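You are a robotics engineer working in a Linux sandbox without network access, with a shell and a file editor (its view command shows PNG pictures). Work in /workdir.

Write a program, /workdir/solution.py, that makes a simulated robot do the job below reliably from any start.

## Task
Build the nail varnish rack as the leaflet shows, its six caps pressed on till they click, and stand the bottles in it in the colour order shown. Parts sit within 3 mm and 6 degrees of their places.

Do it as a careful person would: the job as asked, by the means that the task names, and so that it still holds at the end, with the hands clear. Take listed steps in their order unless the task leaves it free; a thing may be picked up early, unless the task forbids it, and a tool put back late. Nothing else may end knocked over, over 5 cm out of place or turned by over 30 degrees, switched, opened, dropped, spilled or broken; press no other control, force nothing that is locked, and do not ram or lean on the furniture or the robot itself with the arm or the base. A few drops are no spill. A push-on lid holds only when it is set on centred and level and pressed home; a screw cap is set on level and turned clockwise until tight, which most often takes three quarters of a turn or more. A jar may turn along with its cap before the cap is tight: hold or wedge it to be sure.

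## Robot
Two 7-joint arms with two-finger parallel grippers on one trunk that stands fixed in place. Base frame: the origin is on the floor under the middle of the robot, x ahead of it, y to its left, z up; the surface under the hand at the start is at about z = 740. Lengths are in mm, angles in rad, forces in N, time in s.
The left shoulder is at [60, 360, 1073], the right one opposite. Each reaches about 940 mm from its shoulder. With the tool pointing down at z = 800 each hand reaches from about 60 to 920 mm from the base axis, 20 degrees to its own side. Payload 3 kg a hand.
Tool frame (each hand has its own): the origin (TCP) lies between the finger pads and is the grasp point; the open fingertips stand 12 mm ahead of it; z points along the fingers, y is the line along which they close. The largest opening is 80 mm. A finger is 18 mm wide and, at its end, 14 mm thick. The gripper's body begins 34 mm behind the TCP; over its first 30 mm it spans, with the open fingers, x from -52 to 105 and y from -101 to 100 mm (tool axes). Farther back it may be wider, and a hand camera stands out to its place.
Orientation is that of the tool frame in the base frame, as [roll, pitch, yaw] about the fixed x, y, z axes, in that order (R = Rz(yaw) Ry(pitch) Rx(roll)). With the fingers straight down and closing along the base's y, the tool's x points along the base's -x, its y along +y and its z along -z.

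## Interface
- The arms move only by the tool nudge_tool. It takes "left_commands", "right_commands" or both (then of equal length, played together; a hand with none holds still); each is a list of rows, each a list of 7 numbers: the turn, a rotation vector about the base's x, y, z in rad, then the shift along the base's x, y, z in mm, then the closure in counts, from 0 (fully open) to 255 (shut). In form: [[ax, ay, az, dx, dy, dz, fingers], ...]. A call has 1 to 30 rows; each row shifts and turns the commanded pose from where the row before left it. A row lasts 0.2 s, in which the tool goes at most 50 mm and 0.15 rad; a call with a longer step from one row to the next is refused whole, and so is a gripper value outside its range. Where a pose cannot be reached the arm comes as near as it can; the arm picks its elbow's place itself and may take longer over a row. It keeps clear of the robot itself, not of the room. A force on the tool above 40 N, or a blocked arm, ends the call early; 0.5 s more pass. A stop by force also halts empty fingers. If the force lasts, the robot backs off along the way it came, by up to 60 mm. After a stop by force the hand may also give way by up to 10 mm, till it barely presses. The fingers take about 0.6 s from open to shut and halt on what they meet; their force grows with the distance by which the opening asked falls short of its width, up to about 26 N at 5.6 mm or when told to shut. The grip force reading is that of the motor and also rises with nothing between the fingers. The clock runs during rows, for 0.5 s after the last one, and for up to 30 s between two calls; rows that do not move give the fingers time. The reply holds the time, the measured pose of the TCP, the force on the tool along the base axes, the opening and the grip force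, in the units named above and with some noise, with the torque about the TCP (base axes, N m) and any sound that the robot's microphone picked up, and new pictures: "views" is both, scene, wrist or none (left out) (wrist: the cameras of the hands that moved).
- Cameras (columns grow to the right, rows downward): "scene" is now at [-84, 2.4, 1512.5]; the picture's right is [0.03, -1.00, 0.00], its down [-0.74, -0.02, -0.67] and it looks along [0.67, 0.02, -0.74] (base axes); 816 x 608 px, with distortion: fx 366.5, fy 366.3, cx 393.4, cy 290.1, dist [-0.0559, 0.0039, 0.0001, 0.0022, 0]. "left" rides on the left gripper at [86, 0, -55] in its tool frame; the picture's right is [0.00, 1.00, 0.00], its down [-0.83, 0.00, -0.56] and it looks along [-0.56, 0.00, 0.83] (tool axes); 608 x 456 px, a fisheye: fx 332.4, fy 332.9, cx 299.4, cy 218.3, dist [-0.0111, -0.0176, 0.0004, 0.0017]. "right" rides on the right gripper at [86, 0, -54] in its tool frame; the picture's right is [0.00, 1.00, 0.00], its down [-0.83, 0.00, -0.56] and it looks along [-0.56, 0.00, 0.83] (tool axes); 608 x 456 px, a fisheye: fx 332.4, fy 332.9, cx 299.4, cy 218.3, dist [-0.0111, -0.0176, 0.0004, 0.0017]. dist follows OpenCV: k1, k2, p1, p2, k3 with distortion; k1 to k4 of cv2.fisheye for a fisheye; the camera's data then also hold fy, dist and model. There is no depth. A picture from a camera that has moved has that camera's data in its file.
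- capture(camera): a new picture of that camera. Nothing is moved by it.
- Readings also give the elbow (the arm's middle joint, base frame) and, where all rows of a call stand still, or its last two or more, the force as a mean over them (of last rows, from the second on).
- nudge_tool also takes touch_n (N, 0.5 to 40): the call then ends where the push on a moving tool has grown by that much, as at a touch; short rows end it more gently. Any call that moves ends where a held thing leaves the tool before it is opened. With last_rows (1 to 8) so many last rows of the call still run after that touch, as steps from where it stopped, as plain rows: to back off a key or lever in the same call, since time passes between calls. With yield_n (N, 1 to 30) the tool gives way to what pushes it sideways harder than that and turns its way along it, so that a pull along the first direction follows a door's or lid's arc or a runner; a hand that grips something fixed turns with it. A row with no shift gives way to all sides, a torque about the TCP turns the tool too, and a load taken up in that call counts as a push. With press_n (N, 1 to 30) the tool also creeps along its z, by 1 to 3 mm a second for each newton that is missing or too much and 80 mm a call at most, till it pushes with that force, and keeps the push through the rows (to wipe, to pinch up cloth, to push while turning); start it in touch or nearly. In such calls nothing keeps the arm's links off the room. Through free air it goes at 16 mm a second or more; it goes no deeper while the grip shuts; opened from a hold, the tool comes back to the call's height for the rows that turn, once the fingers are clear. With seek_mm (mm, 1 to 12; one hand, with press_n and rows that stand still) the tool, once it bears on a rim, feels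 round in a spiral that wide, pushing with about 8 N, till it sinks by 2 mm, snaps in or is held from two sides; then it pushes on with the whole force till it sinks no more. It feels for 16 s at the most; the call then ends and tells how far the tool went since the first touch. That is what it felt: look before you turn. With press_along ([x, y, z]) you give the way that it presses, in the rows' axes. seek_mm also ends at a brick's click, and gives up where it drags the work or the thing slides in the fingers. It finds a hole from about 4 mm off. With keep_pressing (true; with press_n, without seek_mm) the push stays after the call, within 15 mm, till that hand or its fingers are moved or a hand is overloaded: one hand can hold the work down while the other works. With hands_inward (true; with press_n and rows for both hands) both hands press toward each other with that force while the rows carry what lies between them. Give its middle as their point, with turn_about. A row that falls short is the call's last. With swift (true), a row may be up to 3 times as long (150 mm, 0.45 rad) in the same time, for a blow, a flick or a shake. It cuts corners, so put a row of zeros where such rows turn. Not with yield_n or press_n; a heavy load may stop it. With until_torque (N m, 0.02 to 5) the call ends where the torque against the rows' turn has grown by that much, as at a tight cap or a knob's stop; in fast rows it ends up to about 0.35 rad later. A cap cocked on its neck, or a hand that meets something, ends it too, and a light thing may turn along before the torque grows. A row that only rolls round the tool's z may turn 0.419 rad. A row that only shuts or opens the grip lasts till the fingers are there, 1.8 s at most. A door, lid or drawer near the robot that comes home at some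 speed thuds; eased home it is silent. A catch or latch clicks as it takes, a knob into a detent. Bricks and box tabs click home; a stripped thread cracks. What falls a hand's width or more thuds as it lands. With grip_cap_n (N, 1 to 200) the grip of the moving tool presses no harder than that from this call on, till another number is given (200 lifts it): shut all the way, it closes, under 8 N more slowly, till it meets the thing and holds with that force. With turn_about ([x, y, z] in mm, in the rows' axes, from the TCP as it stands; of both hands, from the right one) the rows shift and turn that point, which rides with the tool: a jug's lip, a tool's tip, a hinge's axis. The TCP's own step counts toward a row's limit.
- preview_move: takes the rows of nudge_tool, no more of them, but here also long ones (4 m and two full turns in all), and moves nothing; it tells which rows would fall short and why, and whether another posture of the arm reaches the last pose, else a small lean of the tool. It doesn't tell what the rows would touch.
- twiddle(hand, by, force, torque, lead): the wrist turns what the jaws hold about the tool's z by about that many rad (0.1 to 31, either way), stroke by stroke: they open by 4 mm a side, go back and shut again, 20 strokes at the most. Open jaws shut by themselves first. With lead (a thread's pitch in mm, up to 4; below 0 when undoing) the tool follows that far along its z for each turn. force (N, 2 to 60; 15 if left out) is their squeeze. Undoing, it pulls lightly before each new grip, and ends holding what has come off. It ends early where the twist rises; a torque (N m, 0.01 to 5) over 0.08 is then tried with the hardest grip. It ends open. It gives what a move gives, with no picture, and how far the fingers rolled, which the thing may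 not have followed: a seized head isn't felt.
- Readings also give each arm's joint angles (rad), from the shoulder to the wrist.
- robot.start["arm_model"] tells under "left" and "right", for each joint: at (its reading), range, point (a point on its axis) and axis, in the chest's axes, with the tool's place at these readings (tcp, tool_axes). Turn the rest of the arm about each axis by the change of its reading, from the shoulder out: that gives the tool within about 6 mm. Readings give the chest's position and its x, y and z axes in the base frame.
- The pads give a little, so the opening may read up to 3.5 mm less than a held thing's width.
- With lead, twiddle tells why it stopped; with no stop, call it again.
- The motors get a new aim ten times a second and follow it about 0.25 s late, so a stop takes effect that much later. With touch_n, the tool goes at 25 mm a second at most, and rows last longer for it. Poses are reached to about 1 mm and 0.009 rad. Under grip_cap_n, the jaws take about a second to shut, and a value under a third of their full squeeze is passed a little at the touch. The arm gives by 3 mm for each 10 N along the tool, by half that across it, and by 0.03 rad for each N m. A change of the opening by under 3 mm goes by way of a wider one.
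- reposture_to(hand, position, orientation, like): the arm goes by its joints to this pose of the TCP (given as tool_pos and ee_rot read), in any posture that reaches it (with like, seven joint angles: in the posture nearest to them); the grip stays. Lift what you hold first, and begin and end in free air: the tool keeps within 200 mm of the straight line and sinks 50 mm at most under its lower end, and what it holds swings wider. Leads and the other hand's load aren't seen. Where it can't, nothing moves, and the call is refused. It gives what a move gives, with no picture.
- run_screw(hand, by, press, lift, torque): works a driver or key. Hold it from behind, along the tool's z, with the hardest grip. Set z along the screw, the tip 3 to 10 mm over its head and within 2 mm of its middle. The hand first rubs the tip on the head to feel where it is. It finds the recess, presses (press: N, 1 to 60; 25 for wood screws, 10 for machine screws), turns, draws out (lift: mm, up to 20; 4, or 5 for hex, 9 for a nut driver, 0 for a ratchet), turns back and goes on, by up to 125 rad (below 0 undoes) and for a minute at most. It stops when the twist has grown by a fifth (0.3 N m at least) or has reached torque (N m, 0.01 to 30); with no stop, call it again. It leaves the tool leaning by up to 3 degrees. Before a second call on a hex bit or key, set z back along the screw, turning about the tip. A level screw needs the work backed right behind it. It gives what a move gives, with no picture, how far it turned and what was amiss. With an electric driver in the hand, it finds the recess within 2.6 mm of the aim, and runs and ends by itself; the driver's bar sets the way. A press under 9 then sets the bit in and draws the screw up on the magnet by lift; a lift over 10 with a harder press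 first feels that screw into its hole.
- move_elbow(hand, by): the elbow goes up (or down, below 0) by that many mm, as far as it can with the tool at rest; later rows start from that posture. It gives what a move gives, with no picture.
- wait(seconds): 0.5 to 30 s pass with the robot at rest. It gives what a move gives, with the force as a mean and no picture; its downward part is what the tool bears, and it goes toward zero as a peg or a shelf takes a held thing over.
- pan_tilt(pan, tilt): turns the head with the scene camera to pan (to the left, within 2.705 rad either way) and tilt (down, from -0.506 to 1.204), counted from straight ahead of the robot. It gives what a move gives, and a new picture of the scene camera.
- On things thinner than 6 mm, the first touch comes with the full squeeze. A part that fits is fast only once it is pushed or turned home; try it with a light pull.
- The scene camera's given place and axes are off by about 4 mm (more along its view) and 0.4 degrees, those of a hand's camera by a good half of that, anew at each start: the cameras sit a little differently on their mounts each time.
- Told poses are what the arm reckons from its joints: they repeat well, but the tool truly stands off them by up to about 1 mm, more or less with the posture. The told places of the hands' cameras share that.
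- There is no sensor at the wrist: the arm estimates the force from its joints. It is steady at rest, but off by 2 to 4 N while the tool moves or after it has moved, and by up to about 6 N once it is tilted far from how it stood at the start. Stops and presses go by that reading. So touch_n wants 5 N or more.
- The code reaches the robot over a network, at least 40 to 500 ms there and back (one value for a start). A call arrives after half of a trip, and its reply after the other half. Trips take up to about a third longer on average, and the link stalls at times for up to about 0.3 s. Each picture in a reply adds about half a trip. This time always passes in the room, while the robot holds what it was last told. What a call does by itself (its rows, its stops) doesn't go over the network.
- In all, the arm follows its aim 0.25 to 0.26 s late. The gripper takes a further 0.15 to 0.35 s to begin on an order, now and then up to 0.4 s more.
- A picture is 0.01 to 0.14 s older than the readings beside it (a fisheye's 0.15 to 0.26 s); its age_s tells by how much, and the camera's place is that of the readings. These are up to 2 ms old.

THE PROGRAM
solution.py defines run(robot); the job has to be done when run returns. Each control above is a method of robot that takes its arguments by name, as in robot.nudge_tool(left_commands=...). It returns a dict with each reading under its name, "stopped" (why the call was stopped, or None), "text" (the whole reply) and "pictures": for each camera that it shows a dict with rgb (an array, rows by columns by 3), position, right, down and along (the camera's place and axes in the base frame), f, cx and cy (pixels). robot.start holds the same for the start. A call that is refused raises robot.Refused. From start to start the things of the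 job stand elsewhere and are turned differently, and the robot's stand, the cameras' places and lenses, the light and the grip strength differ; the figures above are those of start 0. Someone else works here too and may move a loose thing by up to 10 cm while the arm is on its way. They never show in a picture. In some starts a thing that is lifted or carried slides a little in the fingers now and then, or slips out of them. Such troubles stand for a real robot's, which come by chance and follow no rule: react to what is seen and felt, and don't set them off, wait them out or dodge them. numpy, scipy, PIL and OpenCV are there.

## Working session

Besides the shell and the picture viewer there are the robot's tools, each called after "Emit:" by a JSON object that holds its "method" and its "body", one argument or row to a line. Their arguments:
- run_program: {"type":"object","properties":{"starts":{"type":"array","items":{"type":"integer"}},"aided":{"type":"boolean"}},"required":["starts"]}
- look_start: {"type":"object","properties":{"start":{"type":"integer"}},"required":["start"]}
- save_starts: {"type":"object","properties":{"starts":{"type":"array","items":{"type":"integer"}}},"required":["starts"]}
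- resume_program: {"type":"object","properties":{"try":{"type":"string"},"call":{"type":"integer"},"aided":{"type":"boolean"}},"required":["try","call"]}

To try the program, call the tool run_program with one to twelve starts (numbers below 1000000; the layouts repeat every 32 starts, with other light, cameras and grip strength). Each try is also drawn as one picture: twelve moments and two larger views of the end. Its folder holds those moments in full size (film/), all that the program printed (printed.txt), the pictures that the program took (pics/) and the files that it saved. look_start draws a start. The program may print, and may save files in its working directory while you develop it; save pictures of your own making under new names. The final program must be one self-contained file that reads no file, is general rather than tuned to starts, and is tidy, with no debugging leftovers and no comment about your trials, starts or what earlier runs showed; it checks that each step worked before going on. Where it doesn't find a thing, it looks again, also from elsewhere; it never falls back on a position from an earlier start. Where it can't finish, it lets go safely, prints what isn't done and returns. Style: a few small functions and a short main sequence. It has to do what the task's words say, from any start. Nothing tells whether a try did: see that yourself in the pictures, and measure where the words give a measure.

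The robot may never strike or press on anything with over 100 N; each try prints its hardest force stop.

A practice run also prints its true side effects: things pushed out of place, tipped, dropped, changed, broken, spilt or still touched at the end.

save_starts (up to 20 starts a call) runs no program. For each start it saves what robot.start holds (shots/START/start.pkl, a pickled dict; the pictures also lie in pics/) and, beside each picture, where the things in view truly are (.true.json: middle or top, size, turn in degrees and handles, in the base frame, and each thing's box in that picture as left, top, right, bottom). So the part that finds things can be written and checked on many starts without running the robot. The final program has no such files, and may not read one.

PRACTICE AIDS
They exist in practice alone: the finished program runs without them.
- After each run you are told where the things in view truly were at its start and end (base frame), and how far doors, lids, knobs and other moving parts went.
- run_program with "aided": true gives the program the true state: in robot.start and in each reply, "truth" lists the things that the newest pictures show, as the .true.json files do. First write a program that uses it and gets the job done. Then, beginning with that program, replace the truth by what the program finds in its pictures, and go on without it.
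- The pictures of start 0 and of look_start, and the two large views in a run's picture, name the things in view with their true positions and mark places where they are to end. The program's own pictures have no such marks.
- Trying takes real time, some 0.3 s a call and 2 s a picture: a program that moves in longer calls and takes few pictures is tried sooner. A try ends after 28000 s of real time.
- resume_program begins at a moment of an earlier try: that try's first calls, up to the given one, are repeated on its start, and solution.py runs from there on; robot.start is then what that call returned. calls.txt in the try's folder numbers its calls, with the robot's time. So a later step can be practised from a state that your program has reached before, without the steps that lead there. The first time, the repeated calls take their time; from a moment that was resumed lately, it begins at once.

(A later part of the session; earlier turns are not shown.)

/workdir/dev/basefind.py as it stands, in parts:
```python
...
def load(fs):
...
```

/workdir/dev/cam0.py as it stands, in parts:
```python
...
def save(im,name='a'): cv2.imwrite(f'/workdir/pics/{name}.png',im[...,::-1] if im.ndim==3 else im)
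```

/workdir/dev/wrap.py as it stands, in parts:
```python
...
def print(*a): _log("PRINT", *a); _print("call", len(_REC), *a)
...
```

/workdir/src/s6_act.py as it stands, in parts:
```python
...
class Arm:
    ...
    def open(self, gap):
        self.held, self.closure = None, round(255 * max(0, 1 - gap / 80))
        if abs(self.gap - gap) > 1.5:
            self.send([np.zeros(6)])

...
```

```bash
cd /workdir && sed -n '1068,1711p' solution.py | cut -c1-170 | head -330
```

```text
class Trouble(Exception):
    """A step didn't work."""


def first_of(results):
    return next(filter(None, results), None)


class Table:
    def __init__(self):
        self.mat = self.leaflet = None
        self.base = Thing("base", pose=shift(*AHEAD, TABLE_Z), seat=np.eye(4))
        self.rack, self.loose, self.rails, self.room = [self.base], [], [], []
        self.shunned = []  # tool poses at which something went wrong

    @property
    def known(self):
        return [self.mat, self.leaflet, *self.rack, *self.loose]

    def to_do(self):
        return [part for part in LEAFLET if all(apart(part.pose, thing.seat)[0] > 1 for thing in self.rack)]

    def missing(self):
        wanted, found = (collections.Counter((thing.kind, thing.colour) for thing in things) for things in (self.to_do(), self.loose))
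        return wanted - found

    def built(self, parts=LEAFLET):
        return [part.at(self.base.pose @ part.pose) for part in parts]

    def terrain(self, without=(), extra=()):
        """The rack's shelves count as a little higher, so that the fingertips are still clear when a cap is pressed."""
        things = [thing for thing in (*self.rack, *self.loose, *extra) if thing not in without]
        higher = [thing.at(shift(z=1.5) @ thing.pose) for thing in things if thing.kind == "shelf" and thing in self.rack]
        return Terrain(self.room + world_hulls(things + higher))

    def update(self, views, lenient):
        """Keeps what the pictures show to be still where it was, and searches them for the rest. Once things may have
        fallen, a poor fit counts only if `lenient`."""
        if not self.leaflet:
            self.mat = find_mat(views) or self.mat
            if not self.mat:
                raise Trouble("the mat isn't in sight")
            self.leaflet = find_leaflet(views, self.mat)
        area = self.mat.pose[:2, 3] + np.array([(-400, -660), (370, 660)])
        if not Search(views, [self.mat, self.leaflet], self.mat, *area).find_rack(self.rack) and self.gone(self.base, views):
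            raise Trouble("the rack's base isn't in sight")
        hints = [*self.loose, *self.rack, *self.built(self.to_do()[:1])]  # the next part may have slid into its place
        self.rack = self.intact(views)
        self.loose = [thing for thing in self.loose if locate([thing], views, self.known, self.mat) > SURE]
        stages = [(Search, LIKELY), (SpaceSearch, LIKELY)] + [(Search, FOUND), (SpaceSearch, FAINT)] * lenient
        for method, least in stages if self.room else [(Search, FOUND)]:
            if self.missing():
                self.gather(method(views, self.known, self.mat, *area), hints, least)
        if len(self.rails) < len(SLOTS) and len(self.rack) == 1:
            self.rails = [thing.pose for thing in self.loose if thing.kind == "side" and thing.pose[2, 2] > 0.9]
            self.room = room_hulls(self.mat, self.leaflet, self.rails)

    def gone(self, part, views):
        others = [other for other in self.known if other is not part]
        views = best_views(views, [part], others) if part.colour else views
        return views and fit([part], views, others, (1, 1, 1, 1, 1, 1))[1] < (0.25 if part.colour else 0.38)

    def intact(self, views):
        """What is left of the rack in the pictures. Shelves don't count without both sides; caps hold all of them."""
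        capped = any(part.kind == "cap" for part in self.rack)
        rack = [part for part in self.rack if part is self.base or capped and not part.colour or not self.gone(part, views)]
        frame = [part for part in rack if part.kind in ("base", "side")]
        return rack if len(frame) > len(SLOTS) else frame

    def gather(self, search, hints, least):
        for (kind, colour), count in sorted(self.missing().items(), key=lambda item: -SHAPES[item[0][0]].radius):
            poses = [thing.pose for thing in hints if (thing.kind, thing.colour) == (kind, colour)]
            self.loose += itertools.islice(search.find(kind, colour, poses, least), count)

    def spots(self, thing, count, keep_free=()):
        radius = {"shelf": 100, "side": 70, "bottle": 40, "cap": 15}[thing.kind]
        return list(self.terrain([thing], [*self.built(), *keep_free]).free_spots(self.mat, radius, count))

    def way(self, things, goals, without=()):
        """Of some things, the one that gets to a goal most easily and its next transfer; or None."""
        ways = []
        for spots, good_enough in ((0, 0), (3, 2 * HANDLING), (9, 5 * HANDLING)):
            if not any(transfer.cost < good_enough for _, transfer in ways):
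                for thing in things:
                    relays = relay_poses(thing.kind, self.spots(thing, spots), thing.upright)
                    transfer = plan(self.terrain([thing, *without]), self.mat, thing, goals, relays, self.shunned)
                    ways += [(thing, transfer)] if transfer else []
        for thing in things:
            if not ways and thing.kind == "cap":
                terrain = self.terrain([thing, *without])
                transfer = grasp_costs(terrain, "cap", levelled(thing))[0].min() > 1.5 and snatch(terrain, thing, self.shunned)
                ways += [(thing, transfer)] if transfer else []
        return min(ways, key=lambda way: way[1].cost, default=None)

    def places_aside(self, thing, keep_free=()):
        return relay_poses(thing.kind, self.spots(thing, 4, [thing.at(thing.pose), *keep_free]), thing.upright or thing.kind != "shelf")

    def way_aside(self, thing, keep_free=()):
        return self.way([thing], self.places_aside(thing, keep_free))

    def way_to_unblock(self, thing, goals, depth=2):
        """The transfer that takes a neighbour away which keeps a thing from its goals, or else the neighbour's own
        hindrance; or None."""
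        crowded = np.vstack([thing.points, goals[0][:3, 3]]) if goals else thing.points
        near = sorted((other for other in self.loose if other is not thing), key=lambda other: norm(crowded - other.middle, axis=1).min())[:6]
        if not depth or not self.way([thing], goals, near):
            return None
        for other in near[::-1]:
            if self.way([thing], goals, set(near) - {other}):
                near.remove(other)
        return first_of(map(self.way_aside, near)) or first_of(self.way_to_unblock(other, self.places_aside(other), depth - 1) for other in near)

    def overlook_neighbours(self, thing):
        """Forgets the caps and lying bottles beside a thing, which the fingers can push away."""
        self.loose = [other for other in self.loose if other is thing or not other.colour
                      or norm(other.middle - thing.middle) > 70 or other.middle[2] > TABLE_Z + 30]

    def litter(self):
        """The loose things on the rack."""
        space = Thing("space", pose=self.base.pose, shape=Shape([(0, 0, 75, 105, 0, 200)], step=500))
        return [thing for thing in self.loose if space.holds(thing.points).any()]

    def hemmed_in(self):
        """The things that lie on the rack, and those that the hands would hardly get at beside it when their turn comes."""
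        yield from self.litter()
        for thing in self.loose:
            last = max(index for index, part in enumerate(LEAFLET) if str(part) == str(thing))
            nearer = shift(*8 * unit((thing.middle - self.base.middle)[:2]), 8)
            now, then = (grasp_costs(self.terrain(self.loose, parts), thing.kind, levelled(thing))[0].min()
                         for parts in ([], [part.at(nearer @ part.pose) for part in self.built(LEAFLET[:last])]))
            if then >= 2.5 + (0 if thing.kind == "cap" else now) and thing.kind != "side":
                yield thing

    def traps_something(self):
        """Tells whether parts that can be lifted off again keep the hands from something on or beside the rack."""
        parts = list(itertools.takewhile(lambda part: part.kind not in ("cap", "base"), self.rack[::-1]))
        return parts and any(self.way([thing], self.places_aside(thing), parts) for thing in self.hemmed_in())

    def best_push(self):
        """Where the bare base stands ill: the hand and the tool's path that push it to a better site, and the lane
        that has to be free for that. Else None."""
        best, least = None, site_cost(self.mat, self.base) - HANDLING
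        movable = [thing for thing in self.loose if thing.kind != "side"]
        fixed = self.terrain([self.base, *movable])
        for direction in np.array([(1, 0), (-1, 0), (0, 1), (0, -1)]):
            for distance in range(20, 300, 20):
                base = self.base.at(settled(self.mat, self.base.at(self.base.pose @ shift(*direction * distance))))
                if fixed.headroom(base.points * (1, 1, 0) + (TABLE_Z + MAT_TOP + 1) * UP)[1] < 0:
                    break
                cost = site_cost(self.mat, base) + distance / 50
                if cost < least:
                    lane = Thing("lane", pose=base.pose @ shift(*-direction * distance / 2),
                                 shape=Shape([(0, 0, *120 + abs(direction) * distance / 2, -10, 120)], step=500))
                    cost += HANDLING * sum(lane.holds(thing.points).any() for thing in movable)
                    for hand, path in itertools.product(HANDS, push_paths(self.mat, self.base, direction, distance)):
                        total = cost + fixed.cost(hand, path, 80).max() if cost < least else np.inf
                        if total < least - 0.05:
                            best, least = (hand, path, lane), total
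        return best


# ---------------------------------------------------------------- moving

class Arm:
    def __init__(self, robot, hand):
        self.robot, self.hand, self.reply = robot, hand, robot.start
        self.mount, self.closure, self.heard_pop = None, 0, False
        self.held, self.hold, self.width = None, None, 0  # a thing, its pose in the tool frame and its width

    @property
    def pose(self):
        pose = shift(*self.reply[f"{self.hand}_tool_pos"])
        pose[:3, :3] = Rotation.from_euler("xyz", self.reply[f"{self.hand}_ee_rot"]).as_matrix()
        return pose

    @property
    def gap(self):
        return self.reply[f"{self.hand}_finger_gap"]

    def heed(self, reply, feeling=False):
        """Takes in the reply to a move; tells whether the move ran to its end."""
        self.reply = reply
        self.heard_pop |= "pop" in reply["text"]
        if self.held:
            self.held.pose = self.pose @ self.hold
            if self.gap < 0.6 * self.width:
                thing, self.held = self.held, None
                raise Trouble(f"the {thing} slipped out of the fingers")
        if reply["stopped"] and not feeling:
            raise Trouble(f"the {self.hand} arm was {reply['stopped']}")
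        return not reply["stopped"]

    def send(self, steps, **touch):
        """Plays steps (turn and shift); tells whether they all ran."""
        rows = [[*map(float, step), self.closure] for step in steps]
        return all(self.heed(self.robot.nudge_tool(**{f"{self.hand}_commands": rows[first:first + 30]}, **touch), bool(touch))
                   for first in range(0, len(rows), 30))

    def move(self, *poses, step=35, **touch):
        """Goes straight through poses, slowly on the way down. The arm sets its aim in whole millimetres."""
        steps, here = [], self.pose
        for goal in poses:
            way = (goal - here)[:3, 3]
            for pose in sweep(self.hand, here, shift(*way.round() - way) @ goal, min(step, 25) if way[2] < 0 else step):
                steps.append(np.r_[rotation_between(here, pose), (pose - here)[:3, 3]])
                here = pose
            steps += [np.zeros(6)] * int(norm(way) > 12)
        return self.send(steps, **touch)

    def swing(self, goal):
        """Travels by the joints, in short legs. That keeps the elbow on top; in rows it would wander toward the wall."""
        way = sweep(self.hand, self.pose, goal, 20)
        for leg in np.array_split(way, (len(way) + 8) // 9):
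            pose, joints = leg[-1], posture(self.hand, leg)[1][-1]
            joints[::2] *= -np.sign(SHOULDERS[self.hand][1])
            try:
                self.heed(self.robot.reposture_to(hand=self.hand, position=pose[:3, 3].tolist(), like=joints.tolist(),
                                                  orientation=Rotation.from_matrix(pose[:3, :3]).as_euler("xyz").tolist()))
            except self.robot.Refused:
                self.move(pose)

    def go(self, goal):
        for tolerance in ((0.6, 0.5), (1.5, 2)):
            if (apart(self.pose, goal) > tolerance).any():
                self.move(goal)
        if apart(self.pose, goal).max() > 5:
            raise Trouble(f"the {self.hand} arm fell short")

    def feel(self, pose, force=7):
        """Creeps down to a pose till something is touched; tells how far above it the tool stopped."""
        self.move(pose, step=3, touch_n=force)
        return self.pose[2, 3] - pose[2, 3]

    def open(self, gap):
        self.held, self.closure = None, round(255 * max(0, 1 - gap / 80))
        if abs(self.gap - gap) > 1.5:
            self.send([np.zeros(6)])

    def grip(self, thing, grasp, width):
        """Shuts the fingers on a thing; `grasp` is the tool's planned pose in its frame."""
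        self.open(0)
        if not -3.5 < self.gap - width < 2.5:
            raise Trouble(f"the fingers missed the {thing}")
        miss = inv(self.pose) @ thing.pose @ grasp
        self.hold = shift(miss[0, 3], 0, miss[2, 3]) @ turn(y=miss[0, 2]) @ inv(grasp)
        self.held, self.width, thing.views = thing, width, []

    def rise(self, height, step=8):
        self.move(shift(z=height) @ self.pose, step=step)

    def let_go(self, play=PLAY):
        self.open(self.gap + play)
        self.rise(60, 15)

    def lower(self, target, deeper):
        """Lowers the held thing straight onto its target; tells how far above it the thing stopped."""
        way = (target - self.held.pose)[:3, 3]
        if abs(way[:2]).max() > 0.55:
            self.move(shift(*way[:2]) @ self.pose)
        self.feel(shift(z=way[2] - deeper) @ self.pose, 6)
        return self.held.pose[2, 3] - target[2, 3]

    def enter(self, above, *way):
        """Takes the held part from above a joint along some poses into it; tells whether it got there."""
        self.go(above @ inv(self.hold))
        if len(way) > 1 and self.lower(way[0], 0) > 2.2:
            return False
        for pose in way[1:-1]:
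            self.move(pose @ inv(self.hold), step=3)
        return self.lower(way[-1], 1.5) < 4.5

    def click(self):
        """Presses the held cap down till it is heard to snap."""
        for _ in range(10):
            if "snap" in self.reply["text"]:
                return
            if self.reply[f"{self.hand}_contact_force"][2] > 24:
                break
            self.send([(0, 0, 0, 0, 0, -2)])
        raise Trouble("the cap didn't click")

    def look(self):
        picture = self.robot.capture(camera=self.hand)["pictures"][self.hand]
        hand = Thing("hand", pose=self.pose, shape=hand_shape(round(self.gap)))
        return View(picture, self.pose @ (MOUNT if self.mount is None else self.mount), hand)


# ---------------------------------------------------------------- the job

ENTRIES = {  # The ways into the joints. A side goes corner first, and a shelf keeps off the edge of the next step.
    "side": [shift(69 + x, 0, z) @ turn(y=tilt * DEG) @ shift(-69) for x, z, tilt in ((-4, 22, 5), (-4, 4, 5), (1.3, 4, 5), (1.3, 4, 0))],
    "shelf": [shift(-3, 0, 37), shift(-3, 0, 25), shift(0.5, 0, 25)], "cap": [shift(z=24)], "bottle": [shift(z=24)]}
NEARBY = [np.sqrt(i % 12) * np.array([1.15 * np.cos(2.4 * i - 1.7), 0.8 * np.sin(2.4 * i - 1.7)]) for i in range(18)]  # a spiral
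LOOKOUTS = ((-250, 380, 15, 0), (-250, 130, 15, 0), (28, 130, 0, 0), (28, 380, 0, 0))  # ahead of the mat's middle, aside, tilt, yaw
FURTHER_LOOKOUTS = ((-230, 260, 30, 0), (-110, 20, 10, 0), (90, 60, -10, -90), (120, 270, -5, -90), (60, 330, 0, 90), (-120, 330, 0, 90))
ATTITUDES = np.array([turn(z=yaw * DEG) @ DOWN @ turn(y=tilt * DEG) for yaw in range(0, 360, 30) for tilt in range(-45, 46, 3)])
HANDOVERS = [shift(620, 0, TABLE_Z + 290) @ turn(z=angle) @ turn(x=np.pi / 2) for angle in (0, np.pi)]  # of a shelf
BACK = shift(z=-80)
SLIDES = [shift(x, 0, z) for x, z in ((7, 0), (-7, 0), (0, 7), (0, 14))] + [turn(y=tilt * DEG) for tilt in (-30, -15, 15, 30)]


class Builder:
    def __init__(self, robot):
        self.robot, self.table = robot, Table()
        self.arms = {hand: Arm(robot, hand) for hand in HANDS}
        self.doubtful = []  # caps that may have sprung up

    # ---- getting about

    def fly(self, arm, goal):
        load = carry(inv(arm.pose), arm.held.points) if arm.held else np.zeros((0, 3))
        top, *bends = route(self.table.terrain([arm.held]), arm.hand, arm.pose, goal, arm.gap, load)
        if apart(arm.pose, top)[0] > 1:
            arm.move(top)
        for pose in bends:
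            arm.swing(pose)
        if apart(arm.pose, goal).max() > 2:
            arm.go(goal)

    def park(self, but=None):
        for hand, arm in self.arms.items():
            if arm is not but and apart(arm.pose, PARKS[hand])[0] > 20:
                self.fly(arm, PARKS[hand])

    def travel(self, arm, goal):
        self.park(but=arm)
        self.fly(arm, goal)

    def hover(self, point, gap):
        """Brings the fingertips of a hand to a point, in whichever attitude is easiest; gives its arm."""
```

```bash
cd /workdir && sed -n '1398,1711p' solution.py | cut -c1-170; cat /tmp/measure_032.txt
```

```text
        tools, terrain = shift(*point) @ ATTITUDES @ shift(z=-12), self.table.terrain()
        hand, costs = min(((hand, terrain.cost(hand, tools, gap)) for hand in HANDS), key=lambda pair: pair[1].min())
        if np.isinf(costs).all():
            raise Trouble("a place is out of reach")
        arm = self.arms[hand]
        arm.open(min(gap, arm.gap))
        self.travel(arm, tools[np.argmin(costs)])
        arm.open(gap)
        return arm

    # ---- looking

    def tour(self, arm, lookouts):
        """Pictures of the table from those of the lookouts that the hand reaches."""
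        side, views = np.sign(SHOULDERS[arm.hand][1]), []
        middle = self.table.mat.pose[:2, 3] if self.table.mat else AHEAD
        for x, y, tilt, yaw in lookouts:
            pose = shift(*middle) @ shift(x, side * y, TABLE_Z + 250) @ turn(y=tilt * DEG) @ turn(z=side * yaw * DEG) @ DOWN
            if np.isfinite(posture(arm.hand, pose[None])[2]):
                self.travel(arm, pose)
                arm.open(80)
                views.append(arm.look())
        if arm.mount is None:
            arm.mount = camera_mount(views)
            for view in views:
                view.pose = view.hand.pose @ arm.mount
        return views

    def tours(self, lookouts):
        return [view for arm in self.arms.values() for view in self.tour(arm, lookouts)]

    def survey(self, thorough=False):
        """Looks the table over, from further places too if asked to or where something is missing."""
        if not self.table.mat:
            self.park()
            self.table.mat = find_mat([View(self.robot.capture(camera="scene")["pictures"]["scene"])])
        views = self.tours(LOOKOUTS)
        with contextlib.suppress(Trouble):
            self.table.update(views, lenient=False)
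            if not thorough and not self.table.missing():
                return
        self.table.update(views + self.tours(FURTHER_LOOKOUTS), lenient=True)

    def examine(self, arm, thing):
        """Finds a thing's exact pose from close by."""
        table = self.table
        thing.views = [arm.look(), *thing.views[:2]]
        share = refit_resting([thing], thing.views, table.known, table.mat, slack(table.mat, thing))
        if thing.kind == "cap":
            refit_resting([thing], thing.views[:1], table.known, table.mat, (2, 2, 0.3, 12, 12, 12), tumbles(thing))
        elif share < SURE and not thing.colour:
            refit_resting([thing], thing.views, table.known, table.mat, LEANING, tumbles(thing))
        if refit([thing], thing.views[:1], table.known, (2, 2, 0.1, 0.05, 0.05, 2)) < 0.38:
            table.loose.remove(thing)
            raise Trouble(f"the {thing} isn't where it was")

    def inspect(self, thing):
        self.examine(self.hover(thing.middle + 60 * UP, 80), thing)

    def check_hold(self, arm, view):
        """Finds how the held thing sits in the fingers."""
        thing = arm.held
        guesses = {"cap": tumbles(thing), "shelf": [thing.pose @ shift(y=y) for y in range(-96, 97, 12)]}.get(thing.kind, [])
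        share = refit([thing], [view], self.table.known, (2, 0.2, 2, 0.5, 4, 0.5), arm.pose, [*arm.pose @ SLIDES @ arm.hold, *guesses])
        if share < 0.35:
            raise Trouble(f"the {thing} has shifted in the fingers")
        arm.hold = inv(arm.pose) @ thing.pose

    def check_seat(self, arm, thing, seat):
        """Makes sure that a part sits in its place, and counts it to the rack. A cap has told so by its click."""
        table, views, pitch = self.table, [arm.look()], 2 * np.pi / SYMMETRY[thing.kind]
        seat = seat @ turn(z=pitch * round(heading(inv(table.base.pose @ seat) @ thing.pose) / pitch))
        thing.pose = table.base.pose @ seat
        refit([thing, *table.rack], views, table.known, (2, 2, 0.3, 0.02, 0.02, 1))
        if thing.kind != "cap" and (refit([thing], views, table.known, (1, 1, 1, 1, 1, 1)) < (0.3 if thing.colour else 0.5)
                                    or (apart(thing.pose, table.base.pose @ seat) > (3, 6)).any()):
            raise Trouble(f"the {thing} doesn't sit right")
        thing.seat, thing.pose = seat, table.base.pose @ seat
        table.loose.remove(thing)
        table.rack.append(thing)

    # ---- handling

    @contextlib.contextmanager
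    def trying(self, tool):
        """Shuns a tool pose from now on if there is trouble in the block."""
        self.table.shunned.append(tool)
        yield
        self.table.shunned.pop()

    def pick(self, arm, thing, transfer):
        """Takes hold of a thing; tells whether the grasp still suited it after a closer look."""
        planned = thing.pose @ transfer.grasp
        height = max(55, 15 - self.table.terrain().hand_room(arm.hand, planned[None], 80)[2, 0])
        with self.trying(planned):
            self.travel(arm, shift(z=height) @ planned)
            arm.open(80)
            self.examine(arm, thing)
            tool = thing.pose @ transfer.grasp
            if apart(planned, tool)[1] > 6 or not self.table.terrain([thing]).admits(arm.hand, tool, transfer.gap, 1):
                return False
            arm.open(transfer.gap)
            arm.go(shift(z=height) @ tool)
            if arm.feel(tool) > 3:
                raise Trouble(f"the fingers met something on the way to the {thing}")
            arm.grip(thing, transfer.grasp, transfer.width)
        arm.rise(15)
        return True

    def aim(self, arm, target, offset, on_rack):
        """Brings the held thing to an offset from its target, going by pictures of both; gives the target as it was seen."""
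        table, thing, seat = self.table, arm.held, inv(self.table.base.pose) @ target
        for _ in range(4):
            view = arm.look()
            self.check_hold(arm, view)
            if on_rack:
                if refit(table.rack, [view], table.known, (2, 2, 0.3, 0.02, 0.02, 1), shift(*target[:3, 3])) < 0.33:
                    raise Trouble("the rack isn't where it was")
                target = table.base.pose @ seat
            if not table.terrain([thing]).admits(arm.hand, target @ inv(arm.hold), arm.gap, 3):
                raise Trouble(f"the {thing} can't be set down as it is held")
            if apart(thing.pose, target @ offset).max() < 4:
                break
            arm.go(target @ offset @ inv(arm.hold))
        return target

    def insert(self, arm, target, seat):
        """Sets the held part into its joint. Where it lands on the rim, it is tried nearby."""
        base, thing = self.table.base, arm.held
        spin = inv(base.pose @ seat) @ target
        entry = inv(spin) @ ENTRIES[thing.kind] @ spin
        self.travel(arm, target @ entry[0] @ inv(arm.hold))
        for aside in NEARBY:
            target = shift(*arm.pose[:2, :2] @ aside) @ self.aim(arm, base.pose @ seat @ spin, entry[0], True)
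            if arm.enter(*target @ entry, target):
                return arm.click() if thing.kind == "cap" else None
        raise Trouble(f"the {thing} won't go in")

    def set_down(self, arm, target):
        """Sets the held thing on the table. Of a shelf held by its edge the camera sees too little to aim by."""
        self.travel(arm, shift(z=20) @ target @ inv(arm.hold))
        if arm.width != SHELF_TOP:
            self.aim(arm, target, inv(target) @ shift(z=20) @ target, False)
        arm.go(shift(z=20) @ target @ inv(arm.hold))
        arm.lower(target, 0.5)

    def transfer(self, thing, transfer, seat=None):
        """One pick and place, onto the table or, if it ends the thing's way there, into a seat on the rack."""
        arm, seating = self.arms[transfer.hand], seat is not None and transfer.final
        if not self.pick(arm, thing, transfer):
            return
        if transfer.target is None:
            self.check_hold(arm, arm.look())
            self.put_down(arm)
        else:
            with self.trying(transfer.target @ transfer.grasp):
                if seating:
                    self.insert(arm, transfer.target, seat)
                else:
                    self.set_down(arm, transfer.target)
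        arm.let_go(transfer.gap - transfer.width + 1)
        if seating:
            self.check_seat(arm, thing, seat)
        else:
            thing.pose = settled(self.table.mat, thing)
            self.examine(arm, thing)

    def turn_over(self, shelf, transfer):
        """Hangs a shelf that lay upside down between the hands; the other one takes it from its top and puts it down."""
        giver, taker = sorted(self.arms.values(), key=lambda arm: arm.hand != transfer.hand)
        if not transfer.final:
            self.transfer(shelf, transfer)
        elif self.pick(giver, shelf, transfer):
            self.travel(giver, transfer.target @ transfer.grasp)
            self.check_hold(giver, giver.look())
            grasp = shift(y=-48 * np.sign(inv(giver.hold)[1, 3])) @ RESTS["shelf"][1] @ inv(giver.hold)
            taker.open(70)
            taker.swing(shelf.pose @ grasp @ BACK)
            taker.go(shelf.pose @ grasp)
            taker.grip(shelf, grasp, transfer.width)
            giver.open(70)
            giver.move(giver.pose @ BACK)
            self.put_down(taker)
            taker.let_go()
            shelf.pose = settled(self.table.mat, shelf)

    def press_caps(self):
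        """Pressing one cap on can make another spring up with a pop. Then each is pressed again, with the fingertips."""
        for _ in range(30):
            for arm in self.arms.values():
                if arm.heard_pop:
                    arm.heard_pop, self.doubtful = False, [part for part in self.table.rack if part.kind == "cap"]
            if not self.doubtful:
                return
            arm = self.hover(self.doubtful[0].middle + 17 * UP, 0)
            arm.move(shift(z=-24) @ arm.pose, step=1.5, touch_n=14)
            arm.rise(20)
            self.doubtful.pop(0)
        raise Trouble("the caps don't stay on")

    def push(self, arm, path):
        """Pushes the base along a path."""
        base = self.table.base
        self.travel(arm, shift(z=40) @ path[0])
        arm.open(80)
        if arm.feel(path[0]) > 3 or not arm.move(*path[1:], step=4, touch_n=30):
            raise Trouble("the base is stuck")
        base.pose = settled(self.table.mat, base.at(shift(*(path[-1] - path[1])[:2, 3]) @ base.pose))
        arm.move(path[-2] @ inv(path[-1]) @ arm.pose, step=5)
        arm.let_go()

    def put_down(self, arm):
        """Lowers the held thing onto a free spot, as level as the hand can hold it there; failing that, where it is."""
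        table, thing = self.table, arm.held
        turned = [thing.at(attitude @ arm.hold) for attitude in ATTITUDES]
        lifts = np.array([shift(*-held.middle[:2], 10 - held.points[:, 2].min()) for held in turned])
        leans = np.array([min(norm((rest - held.pose)[2, :3]) for rest in RESTS[thing.kind]) for held in turned])
        tools = np.reshape([spot @ lifts @ ATTITUDES for spot in table.spots(thing, 5)], (-1, 4, 4))
        costs = table.terrain([thing]).cost(arm.hand, tools, arm.gap + PLAY) + np.resize(20 * leans, len(tools))
        arm.rise(15)
        if np.isfinite(costs).any():
            self.travel(arm, shift(z=20) @ tools[np.argmin(costs)])
        arm.feel(shift(z=TABLE_Z - 10 - thing.points[:, 2].min()) @ arm.pose, 6)

    def free_hands(self):
        for arm in sorted(self.arms.values(), key=lambda arm: bool(arm.held)):
            if arm.held:
                self.put_down(arm)
            if arm.closure == 255 or arm.pose[2, 3] < TABLE_Z + 220:
                arm.let_go()

    # ---- deciding

    def site_base(self):
        """Pushes the bare base to where it stands firm and within easy reach, clearing its way first."""
        table = self.table
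        for _ in range(12):
            push = len(table.rack) == 1 and not table.litter() and table.best_push()
            if not push:
                return
            hand, path, lane = push
            in_the_way = [thing for thing in table.loose if thing.kind != "side" and (
                lane.holds(thing.points).any() or Terrain(world_hulls([thing])).hand_room(hand, path, 80)[1].min() < 0)]
            if not in_the_way:
                self.push(self.arms[hand], path)
                self.survey()
            elif way := first_of(table.way_aside(thing, [lane]) for thing in in_the_way):
                self.transfer(*way)
            else:
                return

    def make_room(self):
        table = self.table
        for _ in range(12):
            ways = (table.way_aside(thing) or table.way_to_unblock(thing, table.places_aside(thing)) for thing in table.hemmed_in())
            if way := first_of(ways):
                self.transfer(*way)
            elif table.traps_something():
                table.loose.append(table.rack.pop())
            else:
                return

    def fit_part(self, part):
        """Brings a part into its place, with as many changes of grip and neighbours moved as that takes."""
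        table = self.table
        remedies = [self.inspect, table.overlook_neighbours]
        for _ in range(12):
            things, goals = [thing for thing in table.loose if str(thing) == str(part)], [table.base.pose @ part.pose]
            if not things:
                raise Trouble(f"no {part} is in sight")
            if way := table.way(things, goals):
                self.transfer(*way, part.pose)
            elif way := table.way([thing for thing in things if thing.kind == "shelf" and thing.pose[2, 2] < 0], HANDOVERS):
                self.turn_over(*way)
            elif way := table.way_to_unblock(things[0], goals):
                self.transfer(*way)
            elif remedies:
                with contextlib.suppress(Trouble):
                    remedies.pop(0)(things[0])
            else:
                break
            if part not in table.to_do():
                return
        raise Trouble(f"there is no way to fit the {part}")

    def build(self, thorough):
        """Looks the table over and does what is left to do; tells whether nothing was."""
        self.free_hands()
        self.survey(thorough)
        self.site_base()
        self.make_room()
        parts = self.table.to_do()
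        for part in parts:
            if part.kind == "bottle":
                self.press_caps()
            self.fit_part(part)
        self.press_caps()
        return not parts


def run(robot):
    builder, setbacks = Builder(robot), collections.Counter()  # by the number of parts that are left to fit
    while (count := setbacks[len(builder.table.to_do())]) < 6 and sum(setbacks.values()) < 25:
        try:
            if builder.build(thorough=count > 1):
                break
        except (Trouble, robot.Refused) as trouble:
            print(f"Trouble: {trouble}.")
        setbacks[len(builder.table.to_do())] += 1
    for step in (builder.free_hands, builder.park):
        with contextlib.suppress(Trouble, robot.Refused):
            step()
    left = builder.doubtful + builder.table.to_do()
    print("Not fitted: " + ", ".join(map(str, left)) if left else "The rack is built and filled.")
300 views 4 share 0.41 worst red bottle 2.4 [ 2.4  0.6 -0.2] | side [ 0.5 -0.1] shelf [1.  0.1] bottle [0.9 0.3] | cap z [-0.3 -0.3  0.2  0.   0.1  0.3]
301 views 4 share 0.40 worst side 1.9 [ 1.8 -0.6 -0.1] | side [ 1.1 -0.4] shelf [ 0.7 -0.6] bottle [0.3 0. ] | cap z [-0.4 -0.   0.   0.2  0.4  0.1]
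```

```bash
cd /workdir && cat dev/basefind.py | head -40; python3 - <<'EOF'
import glob,json
r='runs/032_start297'
fs=sorted(glob.glob(r+'/pics/*.png'),key=lambda f:int(f.split('/')[-1].split('_')[0]))
for i,f in enumerate(fs):
    p=json.load(open(f[:-4]+'.json'))
    if 55<i<150: print(i,f.split('/')[-1],[round(x) for x in p['position']],end=' | ')
EOF
```

```text
"""Replays the first survey(s) of runs from their pictures: how well is the base found?"""
import sys, glob, json, os, numpy as np, cv2, importlib.util
from multiprocessing import Pool
import types
S=types.ModuleType('S'); sys.modules['S']=S
exec(compile(''.join(open(f).read() for f in sorted(glob.glob('/workdir/src/s?_*.py'))),'S','exec'),S.__dict__)
from S import *
from PIL import Image
cv2.setNumThreads(1)
def pics(r):
    return sorted([f for f in glob.glob(r+'/pics/*.png') if not f.split('/')[-1].startswith('000') and 'scene' not in f],key=lambda f:int(f.split('/')[-1].split('_')[0]))
def load(fs):
    out=[]
    for hand in HANDS:
        views=[]
        for f in fs:
            if hand in f:
                p=json.load(open(f[:-4]+'.json')); p['rgb']=np.array(Image.open(f).convert('RGB')); v=View(p)
                u,_,w=np.linalg.svd(v.pose[:3,:3]); v.pose[:3,:3]=u@w
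                v.hand=Thing('hand',pose=v.pose@inv(MOUNT),shape=hand_shape(80)); views.append(v)
        mount=camera_mount(views[:4])
        for v in views: v.pose=v.hand.pose@mount
        out+=views
    return out
def one(arg):
    r,k=(arg.split(':')+['0'])[:2]; k=int(k)
    views=load(pics(r)[k:k+8])
    mat=find_mat(views); leaflet=find_leaflet(views,mat)
    area = mat.pose[:2, 3] + np.array([(-400, -660), (370, 660)])
    s=Search(views,[mat,leaflet],mat,*area); T=Table()
    shares=[]; old=S.locate
    def spy(*a):
        shares.append((old(*a),a[0][0])); return shares[-1][0]
    S.locate=spy
    ok=s.find_rack(T.rack); S.locate=old
    sh,b=max(shares,key=lambda p:p[0])
    return f"{arg} mat {mat.pose[:2,3].round()} share {fit([mat],views,[],(1,1,.1,.01,.01,.1))[1]:.2f} base {ok} {[round(s,2) for s,_ in shares]} at {b.pose[:3,3].round()} {heading(b.pose)/DEG:.0f} tilt {np.arccos(min(1,b.pose[2,2]))/DEG:.1f} nviews {len(b.views)}"
if __name__=='__main__':
    with Pool(2) as P:
        for l in P.imap(one,sys.argv[1:]): print(l,flush=True)
56 398_right.png [484, -237, 861] | 57 409_right.png [604, 37, 919] | 58 416_right.png [603, 38, 944] | 59 427_left.png [929, 116, 894] | 60 439_left.png [687, 242, 975] | 61 448_left.png [684, 243, 1003] | 62 455_left.png [351, 500, 1064] | 63 458_left.png [350, 250, 1065] | 64 461_left.png [612, 250, 1044] | 65 465_left.png [611, 499, 1044] | 66 470_right.png [351, -260, 1064] | 67 473_right.png [351, -10, 1064] | 68 476_right.png [612, -12, 1044] | 69 479_right.png [612, -260, 1045] | 70 484_left.png [351, 500, 1065] | 71 487_left.png [350, 250, 1065] | 72 490_left.png [611, 250, 1045] | 73 493_left.png [612, 500, 1044] | 74 497_right.png [350, -260, 1064] | 75 500_right.png [350, -11, 1065] | 76 503_right.png [611, -10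, 1044] | 77 506_right.png [612, -258, 1044] | 78 512_left.png [392, 380, 1080] | 79 515_left.png [484, 139, 1058] | 80 519_left.png [750, 266, 1044] | 81 522_left.png [784, 474, 1044] | 82 526_left.png [729, 363, 1044] | 83 528_left.png [549, 364, 1044] | 84 533_right.png [392, -140, 1080] | 85 536_right.png [485, 101, 1058] | 86 540_right.png [750, -25, 1043] | 87 544_right.png [785, -236, 1044] | 88 548_right.png [730, -124, 1044] | 89 557_left.png [938, 187, 914] | 90 567_left.png [351, 500, 1064] | 91 570_left.png [351, 250, 1064] | 92 573_left.png [612, 250, 1044] | 93 576_left.png [611, 499, 1044] | 94 580_right.png [350, -260, 1064] | 95 583_right.png [350, -11, 1064] | 96 586_right.png [611, -9, 1044] | 97 589_right.png [611, -260, 1044] | 98 595_left.png [393, 380, 1080] | 99 598_left.png [485, 139, 1058] | 100 602_left.png [750, 265, 1043] | 101 605_left.png [784, 475, 1044] | 102 609_left.png [730, 364, 1045] | 103 612_left.png [549, 364, 1044] | 104 617_right.png [392, -140, 1080] | 105 620_right.png [484, 100, 1058] | 106 624_right.png [750, -25, 1043] | 107 627_right.png [785, -236, 1045] | 108 631_right.png [729, -124, 1044] | 109 641_left.png [940, 187, 914] | 110 650_left.png [351, 499, 1064] | 111 653_left.png [350, 250, 1065] | 112 656_left.png [612, 251, 1044] | 113 659_left.png [611, 499, 1044] | 114 663_right.png [351, -260, 1064] | 115 667_right.png [350, -10, 1065] | 116 670_right.png [612, -10, 1045] | 117 673_right.png [612, -259, 1045] | 118 678_left.png [392, 380, 1080] | 119 681_left.png [484, 140, 1059] | 120 685_left.png [750, 266, 1044] | 121 688_left.png [785, 476, 1044] | 122 692_left.png [729, 364, 1044] | 123 694_left.png [550, 364, 1044] | 124 700_right.png [392, -140, 1080] | 125 703_right.png [485, 100, 1058] | 126 707_right.png [750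, -26, 1044] | 127 710_right.png [784, -236, 1044] | 128 714_right.png [729, -124, 1044] | 129 723_left.png [937, 187, 914] | 130 733_left.png [350, 500, 1064] | 131 736_left.png [350, 250, 1065] | 132 739_left.png [612, 250, 1044] | 133 742_left.png [612, 499, 1044] | 134 746_right.png [351, -260, 1064] | 135 749_right.png [351, -10, 1065] | 136 752_right.png [611, -10, 1044] | 137 755_right.png [612, -260, 1044] | 138 761_left.png [393, 379, 1080] | 139 764_left.png [485, 139, 1058] | 140 768_left.png [750, 266, 1042] | 141 771_left.png [784, 476, 1044] | 142 775_left.png [729, 364, 1045] | 143 777_left.png [549, 364, 1044] | 144 782_right.png [392, -140, 1079] | 145 785_right.png [484, 99, 1058] | 146 789_right.png [750, -26, 1044] | 147 792_right.png [784, -234, 1044] | 148 796_right.png [729, -124, 1044] | 149 806_left.png [937, 185, 914] | 
```

```bash
cd /workdir && python3 - <<'EOF'
import glob,json,numpy as np,cv2
from PIL import Image
r='runs/032_start297'
fs=sorted(glob.glob(r+'/pics/*.png'),key=lambda f:int(f.split('/')[-1].split('_')[0]))
print([f.split('/')[-1] for f in fs[:12]])
ims=[]
for i in (6,59,64,80,89,109):
    im=np.array(Image.open(fs[i]).convert('RGB')); im=np.uint8(255*(im/255.)**0.65); cv2.putText(im,fs[i].split('/')[-1],(4,20),0,0.6,(255,255,0),2); ims.append(im)
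Image.fromarray(np.vstack([np.hstack(ims[:3]),np.hstack(ims[3:])])).save('/tmp/f297.png')
EOF
```

```text
['000_scene.png', '000_left.png', '000_right.png', '005_scene.png', '008_left.png', '011_left.png', '015_left.png', '019_left.png', '024_right.png', '028_right.png', '032_right.png', '035_right.png']
```

View /tmp/f297.png

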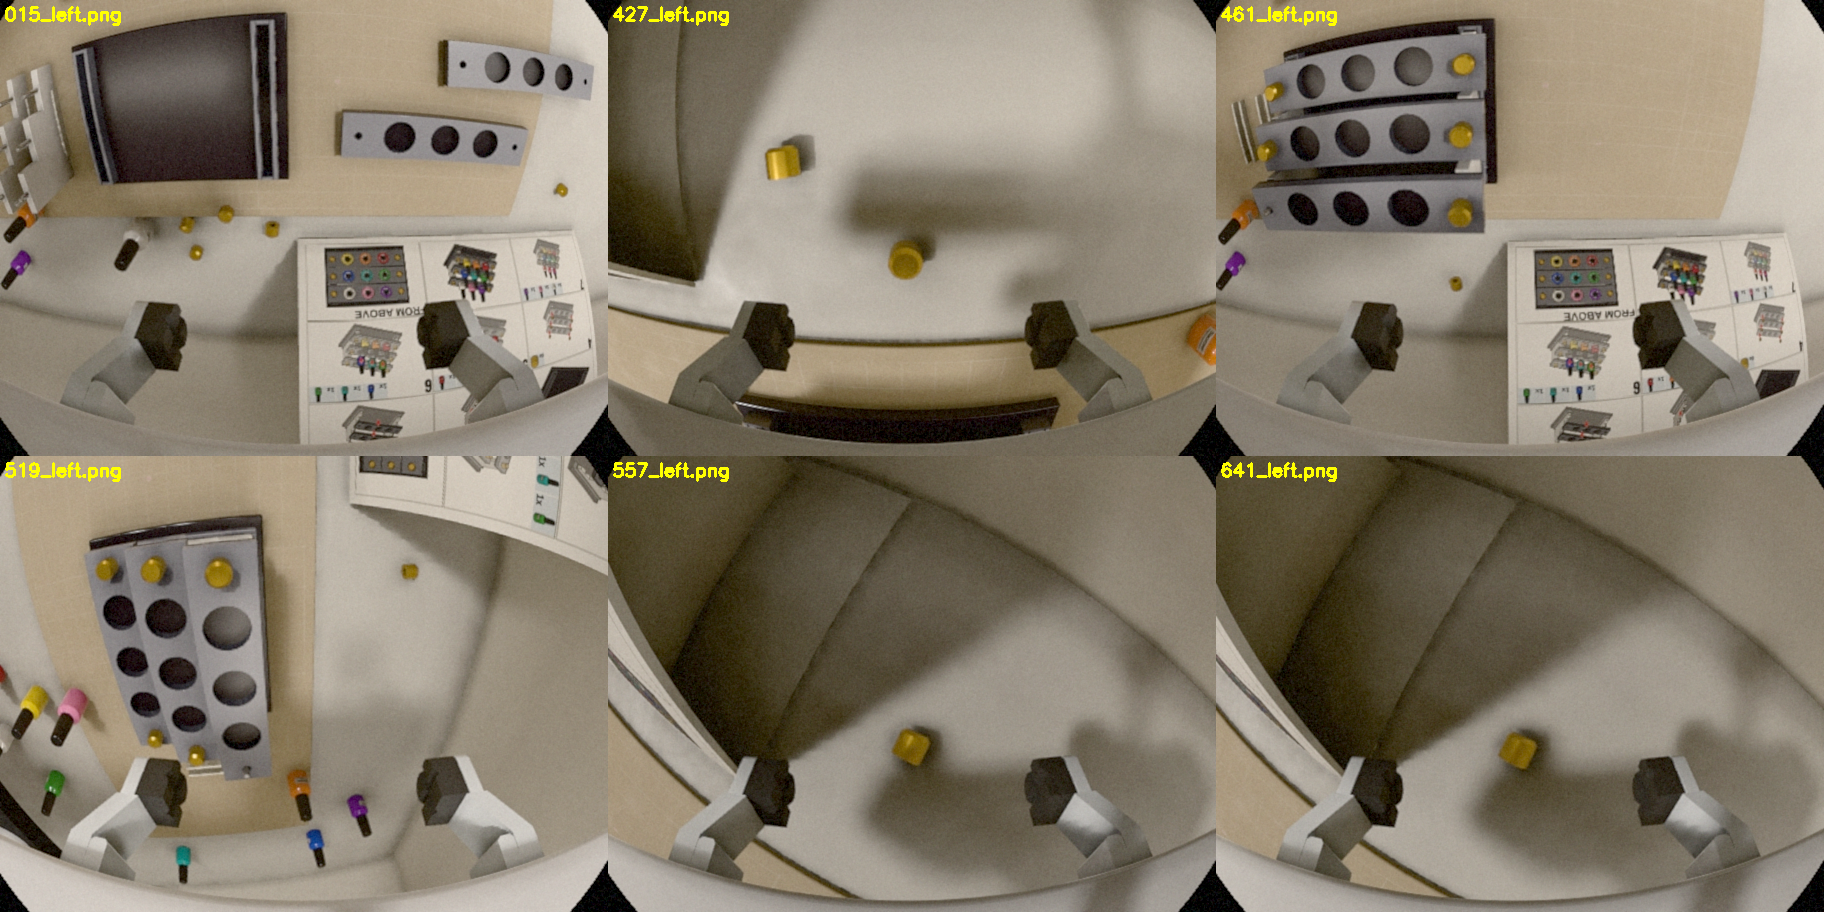

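```bash
cd /workdir && sed -n '/^# -* room\|^def room_hulls/,/^def best_snatch/p' solution.py | cut -c1-170 | head -230; grep -n "^def posture" solution.py
```

```text
def room_hulls(mat, leaflet, rail_poses):
    """The mat, the walls, the shirts, the table's edge, the leaflet and the low rails that the sides stand in."""
    walls = Shape([(670, 0, 300, 1500, 0, 900), (0, -945, 900, 300, 0, 900), (0, 950, 500, 300, 0, 60),
                   (-510, 0, 100, 900, 0, 8)], step=500)
    rails = Shape([(0, 0, 48, 10, 0, 8)], step=50)
    board = [carry(leaflet.pose, np.array([[0, y, z] for y in (-212, 212) for z in (up, up + 4)])) for up in range(0, 300, 4)]
    return (world_hulls([mat, Thing("walls", pose=mat.pose, shape=walls), *(Thing("rails", "", pose, rails) for pose in rail_poses)])
            + [np.r_[strip, strip + (200, 0, 0)] for strip in board])


class Terrain:
    """Height maps of what the hand has to keep off, widened by a small, a middling and a large margin."""

    ORIGIN = np.array([0, -1000])

    def __init__(self, hulls):
        self.maps = np.zeros((3, 1200, 2000), np.int16)
        for hull in sorted(hulls, key=lambda hull: hull[:, 2].max()):
            outline = cv2.convexHull(np.int32((hull[:, :2] - self.ORIGIN).round())[:, ::-1].copy())
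            top = round(hull[:, 2].max() - TABLE_Z)
            for heights, margin in zip(self.maps, (2, 5, 10)):
                cv2.fillConvexPoly(heights, outline, top)
                cv2.polylines(heights, [outline], True, top, 2 * margin if top > MAT_TOP + 1 else 2)

    def headroom(self, points):
        """How high each set of points is above each map."""
        cells = np.clip(np.int32(points[..., :2] - self.ORIGIN + 0.5), 0, np.array(self.maps.shape[1:]) - 1)
        cells = cells[..., 0] * self.maps.shape[2] + cells[..., 1]
        return np.array([(points[..., 2] - heights.take(cells)).min(-1) for heights in self.maps]) - TABLE_Z

    def hand_room(self, hand, poses, gap, load=np.zeros((0, 3))):
        poses = np.float32(poses)
        points = np.float32(np.r_[hand_points(round(gap)), load]) @ poses[:, :3, :3].transpose(0, 2, 1) + poses[:, None, :3, 3]
        arm = (posture(hand, poses)[0][:, :, None] + BALL).reshape(len(poses), -1, 3)
        return np.minimum(self.headroom(points), self.headroom(arm)[2])

    def admits(self, hand, pose, gap, leeway):
        nearer = shift(*leeway * unit(SHOULDERS[hand] - pose[:3, 3])) @ pose
        return np.isfinite(posture(hand, nearer[None])[2][0]) and self.hand_room(hand, pose[None], gap)[0, 0] > -leeway

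    def cost(self, hand, poses, gap):
        """How awkward tool poses are, and how poor the camera's view from low down; infinite where the arm can't
        reach or would touch something."""
        cost = posture(hand, poses)[2] + (np.arccos(np.minimum(-poses[:, 2, 2], 1)) / 0.55) ** 2 + ramp(poses[:, 2, 0], -0.1, -0.6)
        reached = np.isfinite(cost)
        if reached.any():
            room = self.hand_room(hand, poses[reached], gap)
            cost[reached] += np.select(room < 0.7, (np.inf, 3, 0.8))
        return cost

    def free_spots(self, mat, radius, count):
        """Level places with room around them, best those that both hands reach with ease."""
        room = cv2.distanceTransform(np.uint8(self.maps[0] <= MAT_TOP + 1), cv2.DIST_L2, 3)
        spots = np.array(list(itertools.product(range(int(mat.pose[0, 3]) - 330, 720, 10), range(-400, 401, 10), [0])))
        around = spots[:, None] + (radius + 12) * np.array([[1, 1, 0], [1, -1, 0], [-1, 1, 0], [-1, -1, 0]])
        room = room[tuple((spots[:, :2] - self.ORIGIN).T)] - radius
        score = np.minimum(room, 100) - 0.2 * norm(spots - (480, 0, 0), axis=1)
        score[(room < 12) | (np.ptp(ground([mat], around), axis=1) > 0) & (radius < 100)] = -np.inf
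        for _ in range(count):
            spot = spots[np.argmax(score)]
            if np.isfinite(score.max()):
                yield shift(*spot[:2], ground([mat], spot))
            score[norm(spots - spot, axis=1) < 130] = -np.inf


def grasps(points, width, tilts, aheads=(0,), turns=(np.eye(4),), play=PLAY, cost=0.0):
    """Tool poses in a thing's frame, each with the width between the jaws, their opening and a cost."""
    return [(shift(*point) @ turned @ DOWN @ turn(y=tilt * DEG) @ shift(z=-ahead), width, width + play,
             cost + 0.03 * norm(np.subtract(point, points[0])) + 0.04 * (ahead - aheads[0]) ** 2)
            for point, turned, ahead in itertools.product(points, turns, aheads) for tilt in {*tilts, *np.negative(tilts)}]


def askew(*angles):
    return [turn(y=angle * DEG) @ ACROSS[0] for angle in angles]


ACROSS, ENDWISE = (turn(z=np.pi / 2), turn(z=-np.pi / 2)), (turn(x=np.pi / 2), turn(x=-np.pi / 2))
GRASPS = {
    "side": grasps([(33, 0, 76)], 10, (0, 10, 20, 30), (4,), (np.eye(4), turn(z=np.pi)))
    + grasps([(46, 0, 68), (46, 0, 64)], 46, (45, 50, 70, 90, 110, 120), (10, 13, 16, 18), ACROSS, play=6, cost=4)
    + grasps([(-14, 0, 27)], 54, (0, 20), (10, 13), ENDWISE, play=8, cost=5),
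    "shelf": grasps([(0, y, 6.5) for y in (0, -24, 24, -48, 48)], 44, (0, 10, 20, 30), (8, 10, 12), ACROSS[:1])
    + grasps([(0, 24, 8.5), (0, -24, 8.5)], 16, (0,), (9.5,), play=18, cost=2.5)
    + grasps([(0, y, 6.5) for y in (24, -24, 52, -52)], 44, (150, 165, 180), (8, 11, 13), ACROSS[:1])
    + grasps([(0, y, 6.5) for y in (0, -30, 30)], 44.5, (0, 25, 155, 180), (2, 5, 9), askew(30, -30), cost=3)
    + grasps([(15, y, 6.5) for y in (24, -24)], 13, (0, 25), (0, 7), askew(90), play=18, cost=1),
    "cap": grasps([(0, 0, 7)], 16, (0, 10, 20, 30, 40, 50, 60, 75, 90, 105, 120, 135, 150, 165, 180), (8, 10, 12, 13.5))
    + grasps([(0, 0, 7)], 14, (0,), (7, 11, 14), ENDWISE, cost=1),
    "bottle": grasps([(0, 0, 57)], 18, (0, 10, 20, 30, 45, 55, 70, 90), (0, 8)) + grasps([(0, 0, 67)], 17.5, (40, 50), (7, 10), cost=3.5)
    + grasps([(0, 0, 17)], 30, (45, 60, 75, 90, 105, 120, 130), (2, 7), cost=0.2)
    + grasps([(0, 0, 17)], 30, (60, 75, 105, 120), (11.5,), play=5, cost=6) + grasps([(0, 0, 38)], 76, (0,), (2, 9), ENDWISE, play=4, cost=8),
}
SYMMETRY = {"side": 1, "shelf": 2, "cap": 24, "bottle": 24}


def grasp_costs(terrain, kind, pose):
    """For each hand and grasp, the least cost of holding a thing in a pose, and the tool's pose for that."""
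    holds, _, gaps, extras = (np.array(part) for part in zip(*GRASPS[kind]))
    tools = np.array([pose @ turn(z=2 * np.pi * i / SYMMETRY[kind]) @ holds for i in range(SYMMETRY[kind])])
    costs = np.full((len(HANDS), *tools.shape[:2]), np.inf)
    downward, sideways = (0.6, 0.22) if SYMMETRY[kind] > 2 else (0.49, 0.495)  # limits of the tool's lean
    for cost, hand in zip(costs, HANDS):
        for gap in set(gaps):
            usable = (tools[..., 2, 2] < -downward) & (abs(tools[..., 2, 1]) < sideways) & (gaps == gap)
            cost[usable] = terrain.cost(hand, tools[usable], gap) + 20 * tools[usable][:, 2, 1] ** 2
    return costs.min(1) + extras / 2, tools[costs.argmin(1), np.arange(len(holds))]


@dataclass
class Transfer:
    hand: str
    width: float
    gap: float
    grasp: np.ndarray  # the tool in the thing's frame
    target: np.ndarray  # the thing's pose afterwards; None for any free spot
    final: bool
    cost: float


def dislike(tools, shunned):
    """What tool poses cost more for being like shunned ones."""
    return sum(3 * np.exp(-norm((tools - tool)[..., :3, :] / (0.5, 0.5, 0.5, 30), axis=(-2, -1)) ** 2) for tool in shunned)


def plan(terrain, mat, thing, goals, relays, shunned):
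    """The first pick and place of the easiest way to one of the goals, with changes of grip at relays."""
    poses = [levelled(thing), *goals, *relays]
    if np.isinf(grasp_costs(terrain, thing.kind, poses[0])[0]).all():
        return None
    costs, tools = (np.array(part) for part in zip(*(grasp_costs(terrain, thing.kind, pose) for pose in poses)))
    costs += dislike(tools, shunned)
    rests = [0] + [np.argmin(norm(poses - settled(mat, thing.at(pose)), axis=(1, 2))) for pose in poses[1:]]
    steps = np.array([(costs[rest] + costs).min((1, 2)) for rest in rests]) + HANDLING
    remaining = np.r_[np.inf, np.zeros(len(goals)), np.full(len(relays), np.inf)]
    for _ in range(4):
        remaining[1:] = np.minimum(remaining, (steps + remaining).min(1))[1:]
    stop = np.argmin(steps[0] + remaining)
    if np.isinf(steps[0, stop] + remaining[stop]):
        return None
    hand, index = np.unravel_index(np.argmin(costs[0] + costs[stop]), costs.shape[1:])
    grasp = inv(thing.pose) @ tools[0, hand, index]
    return Transfer(HANDS[hand], *GRASPS[thing.kind][index][1:3], grasp, tools[stop, hand, index] @ inv(grasp),
                    stop <= len(goals), steps[0, stop] + remaining[stop])


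def best_snatch(terrain, hand, cap, choices, shunned):
793:def posture(hand, poses):
```

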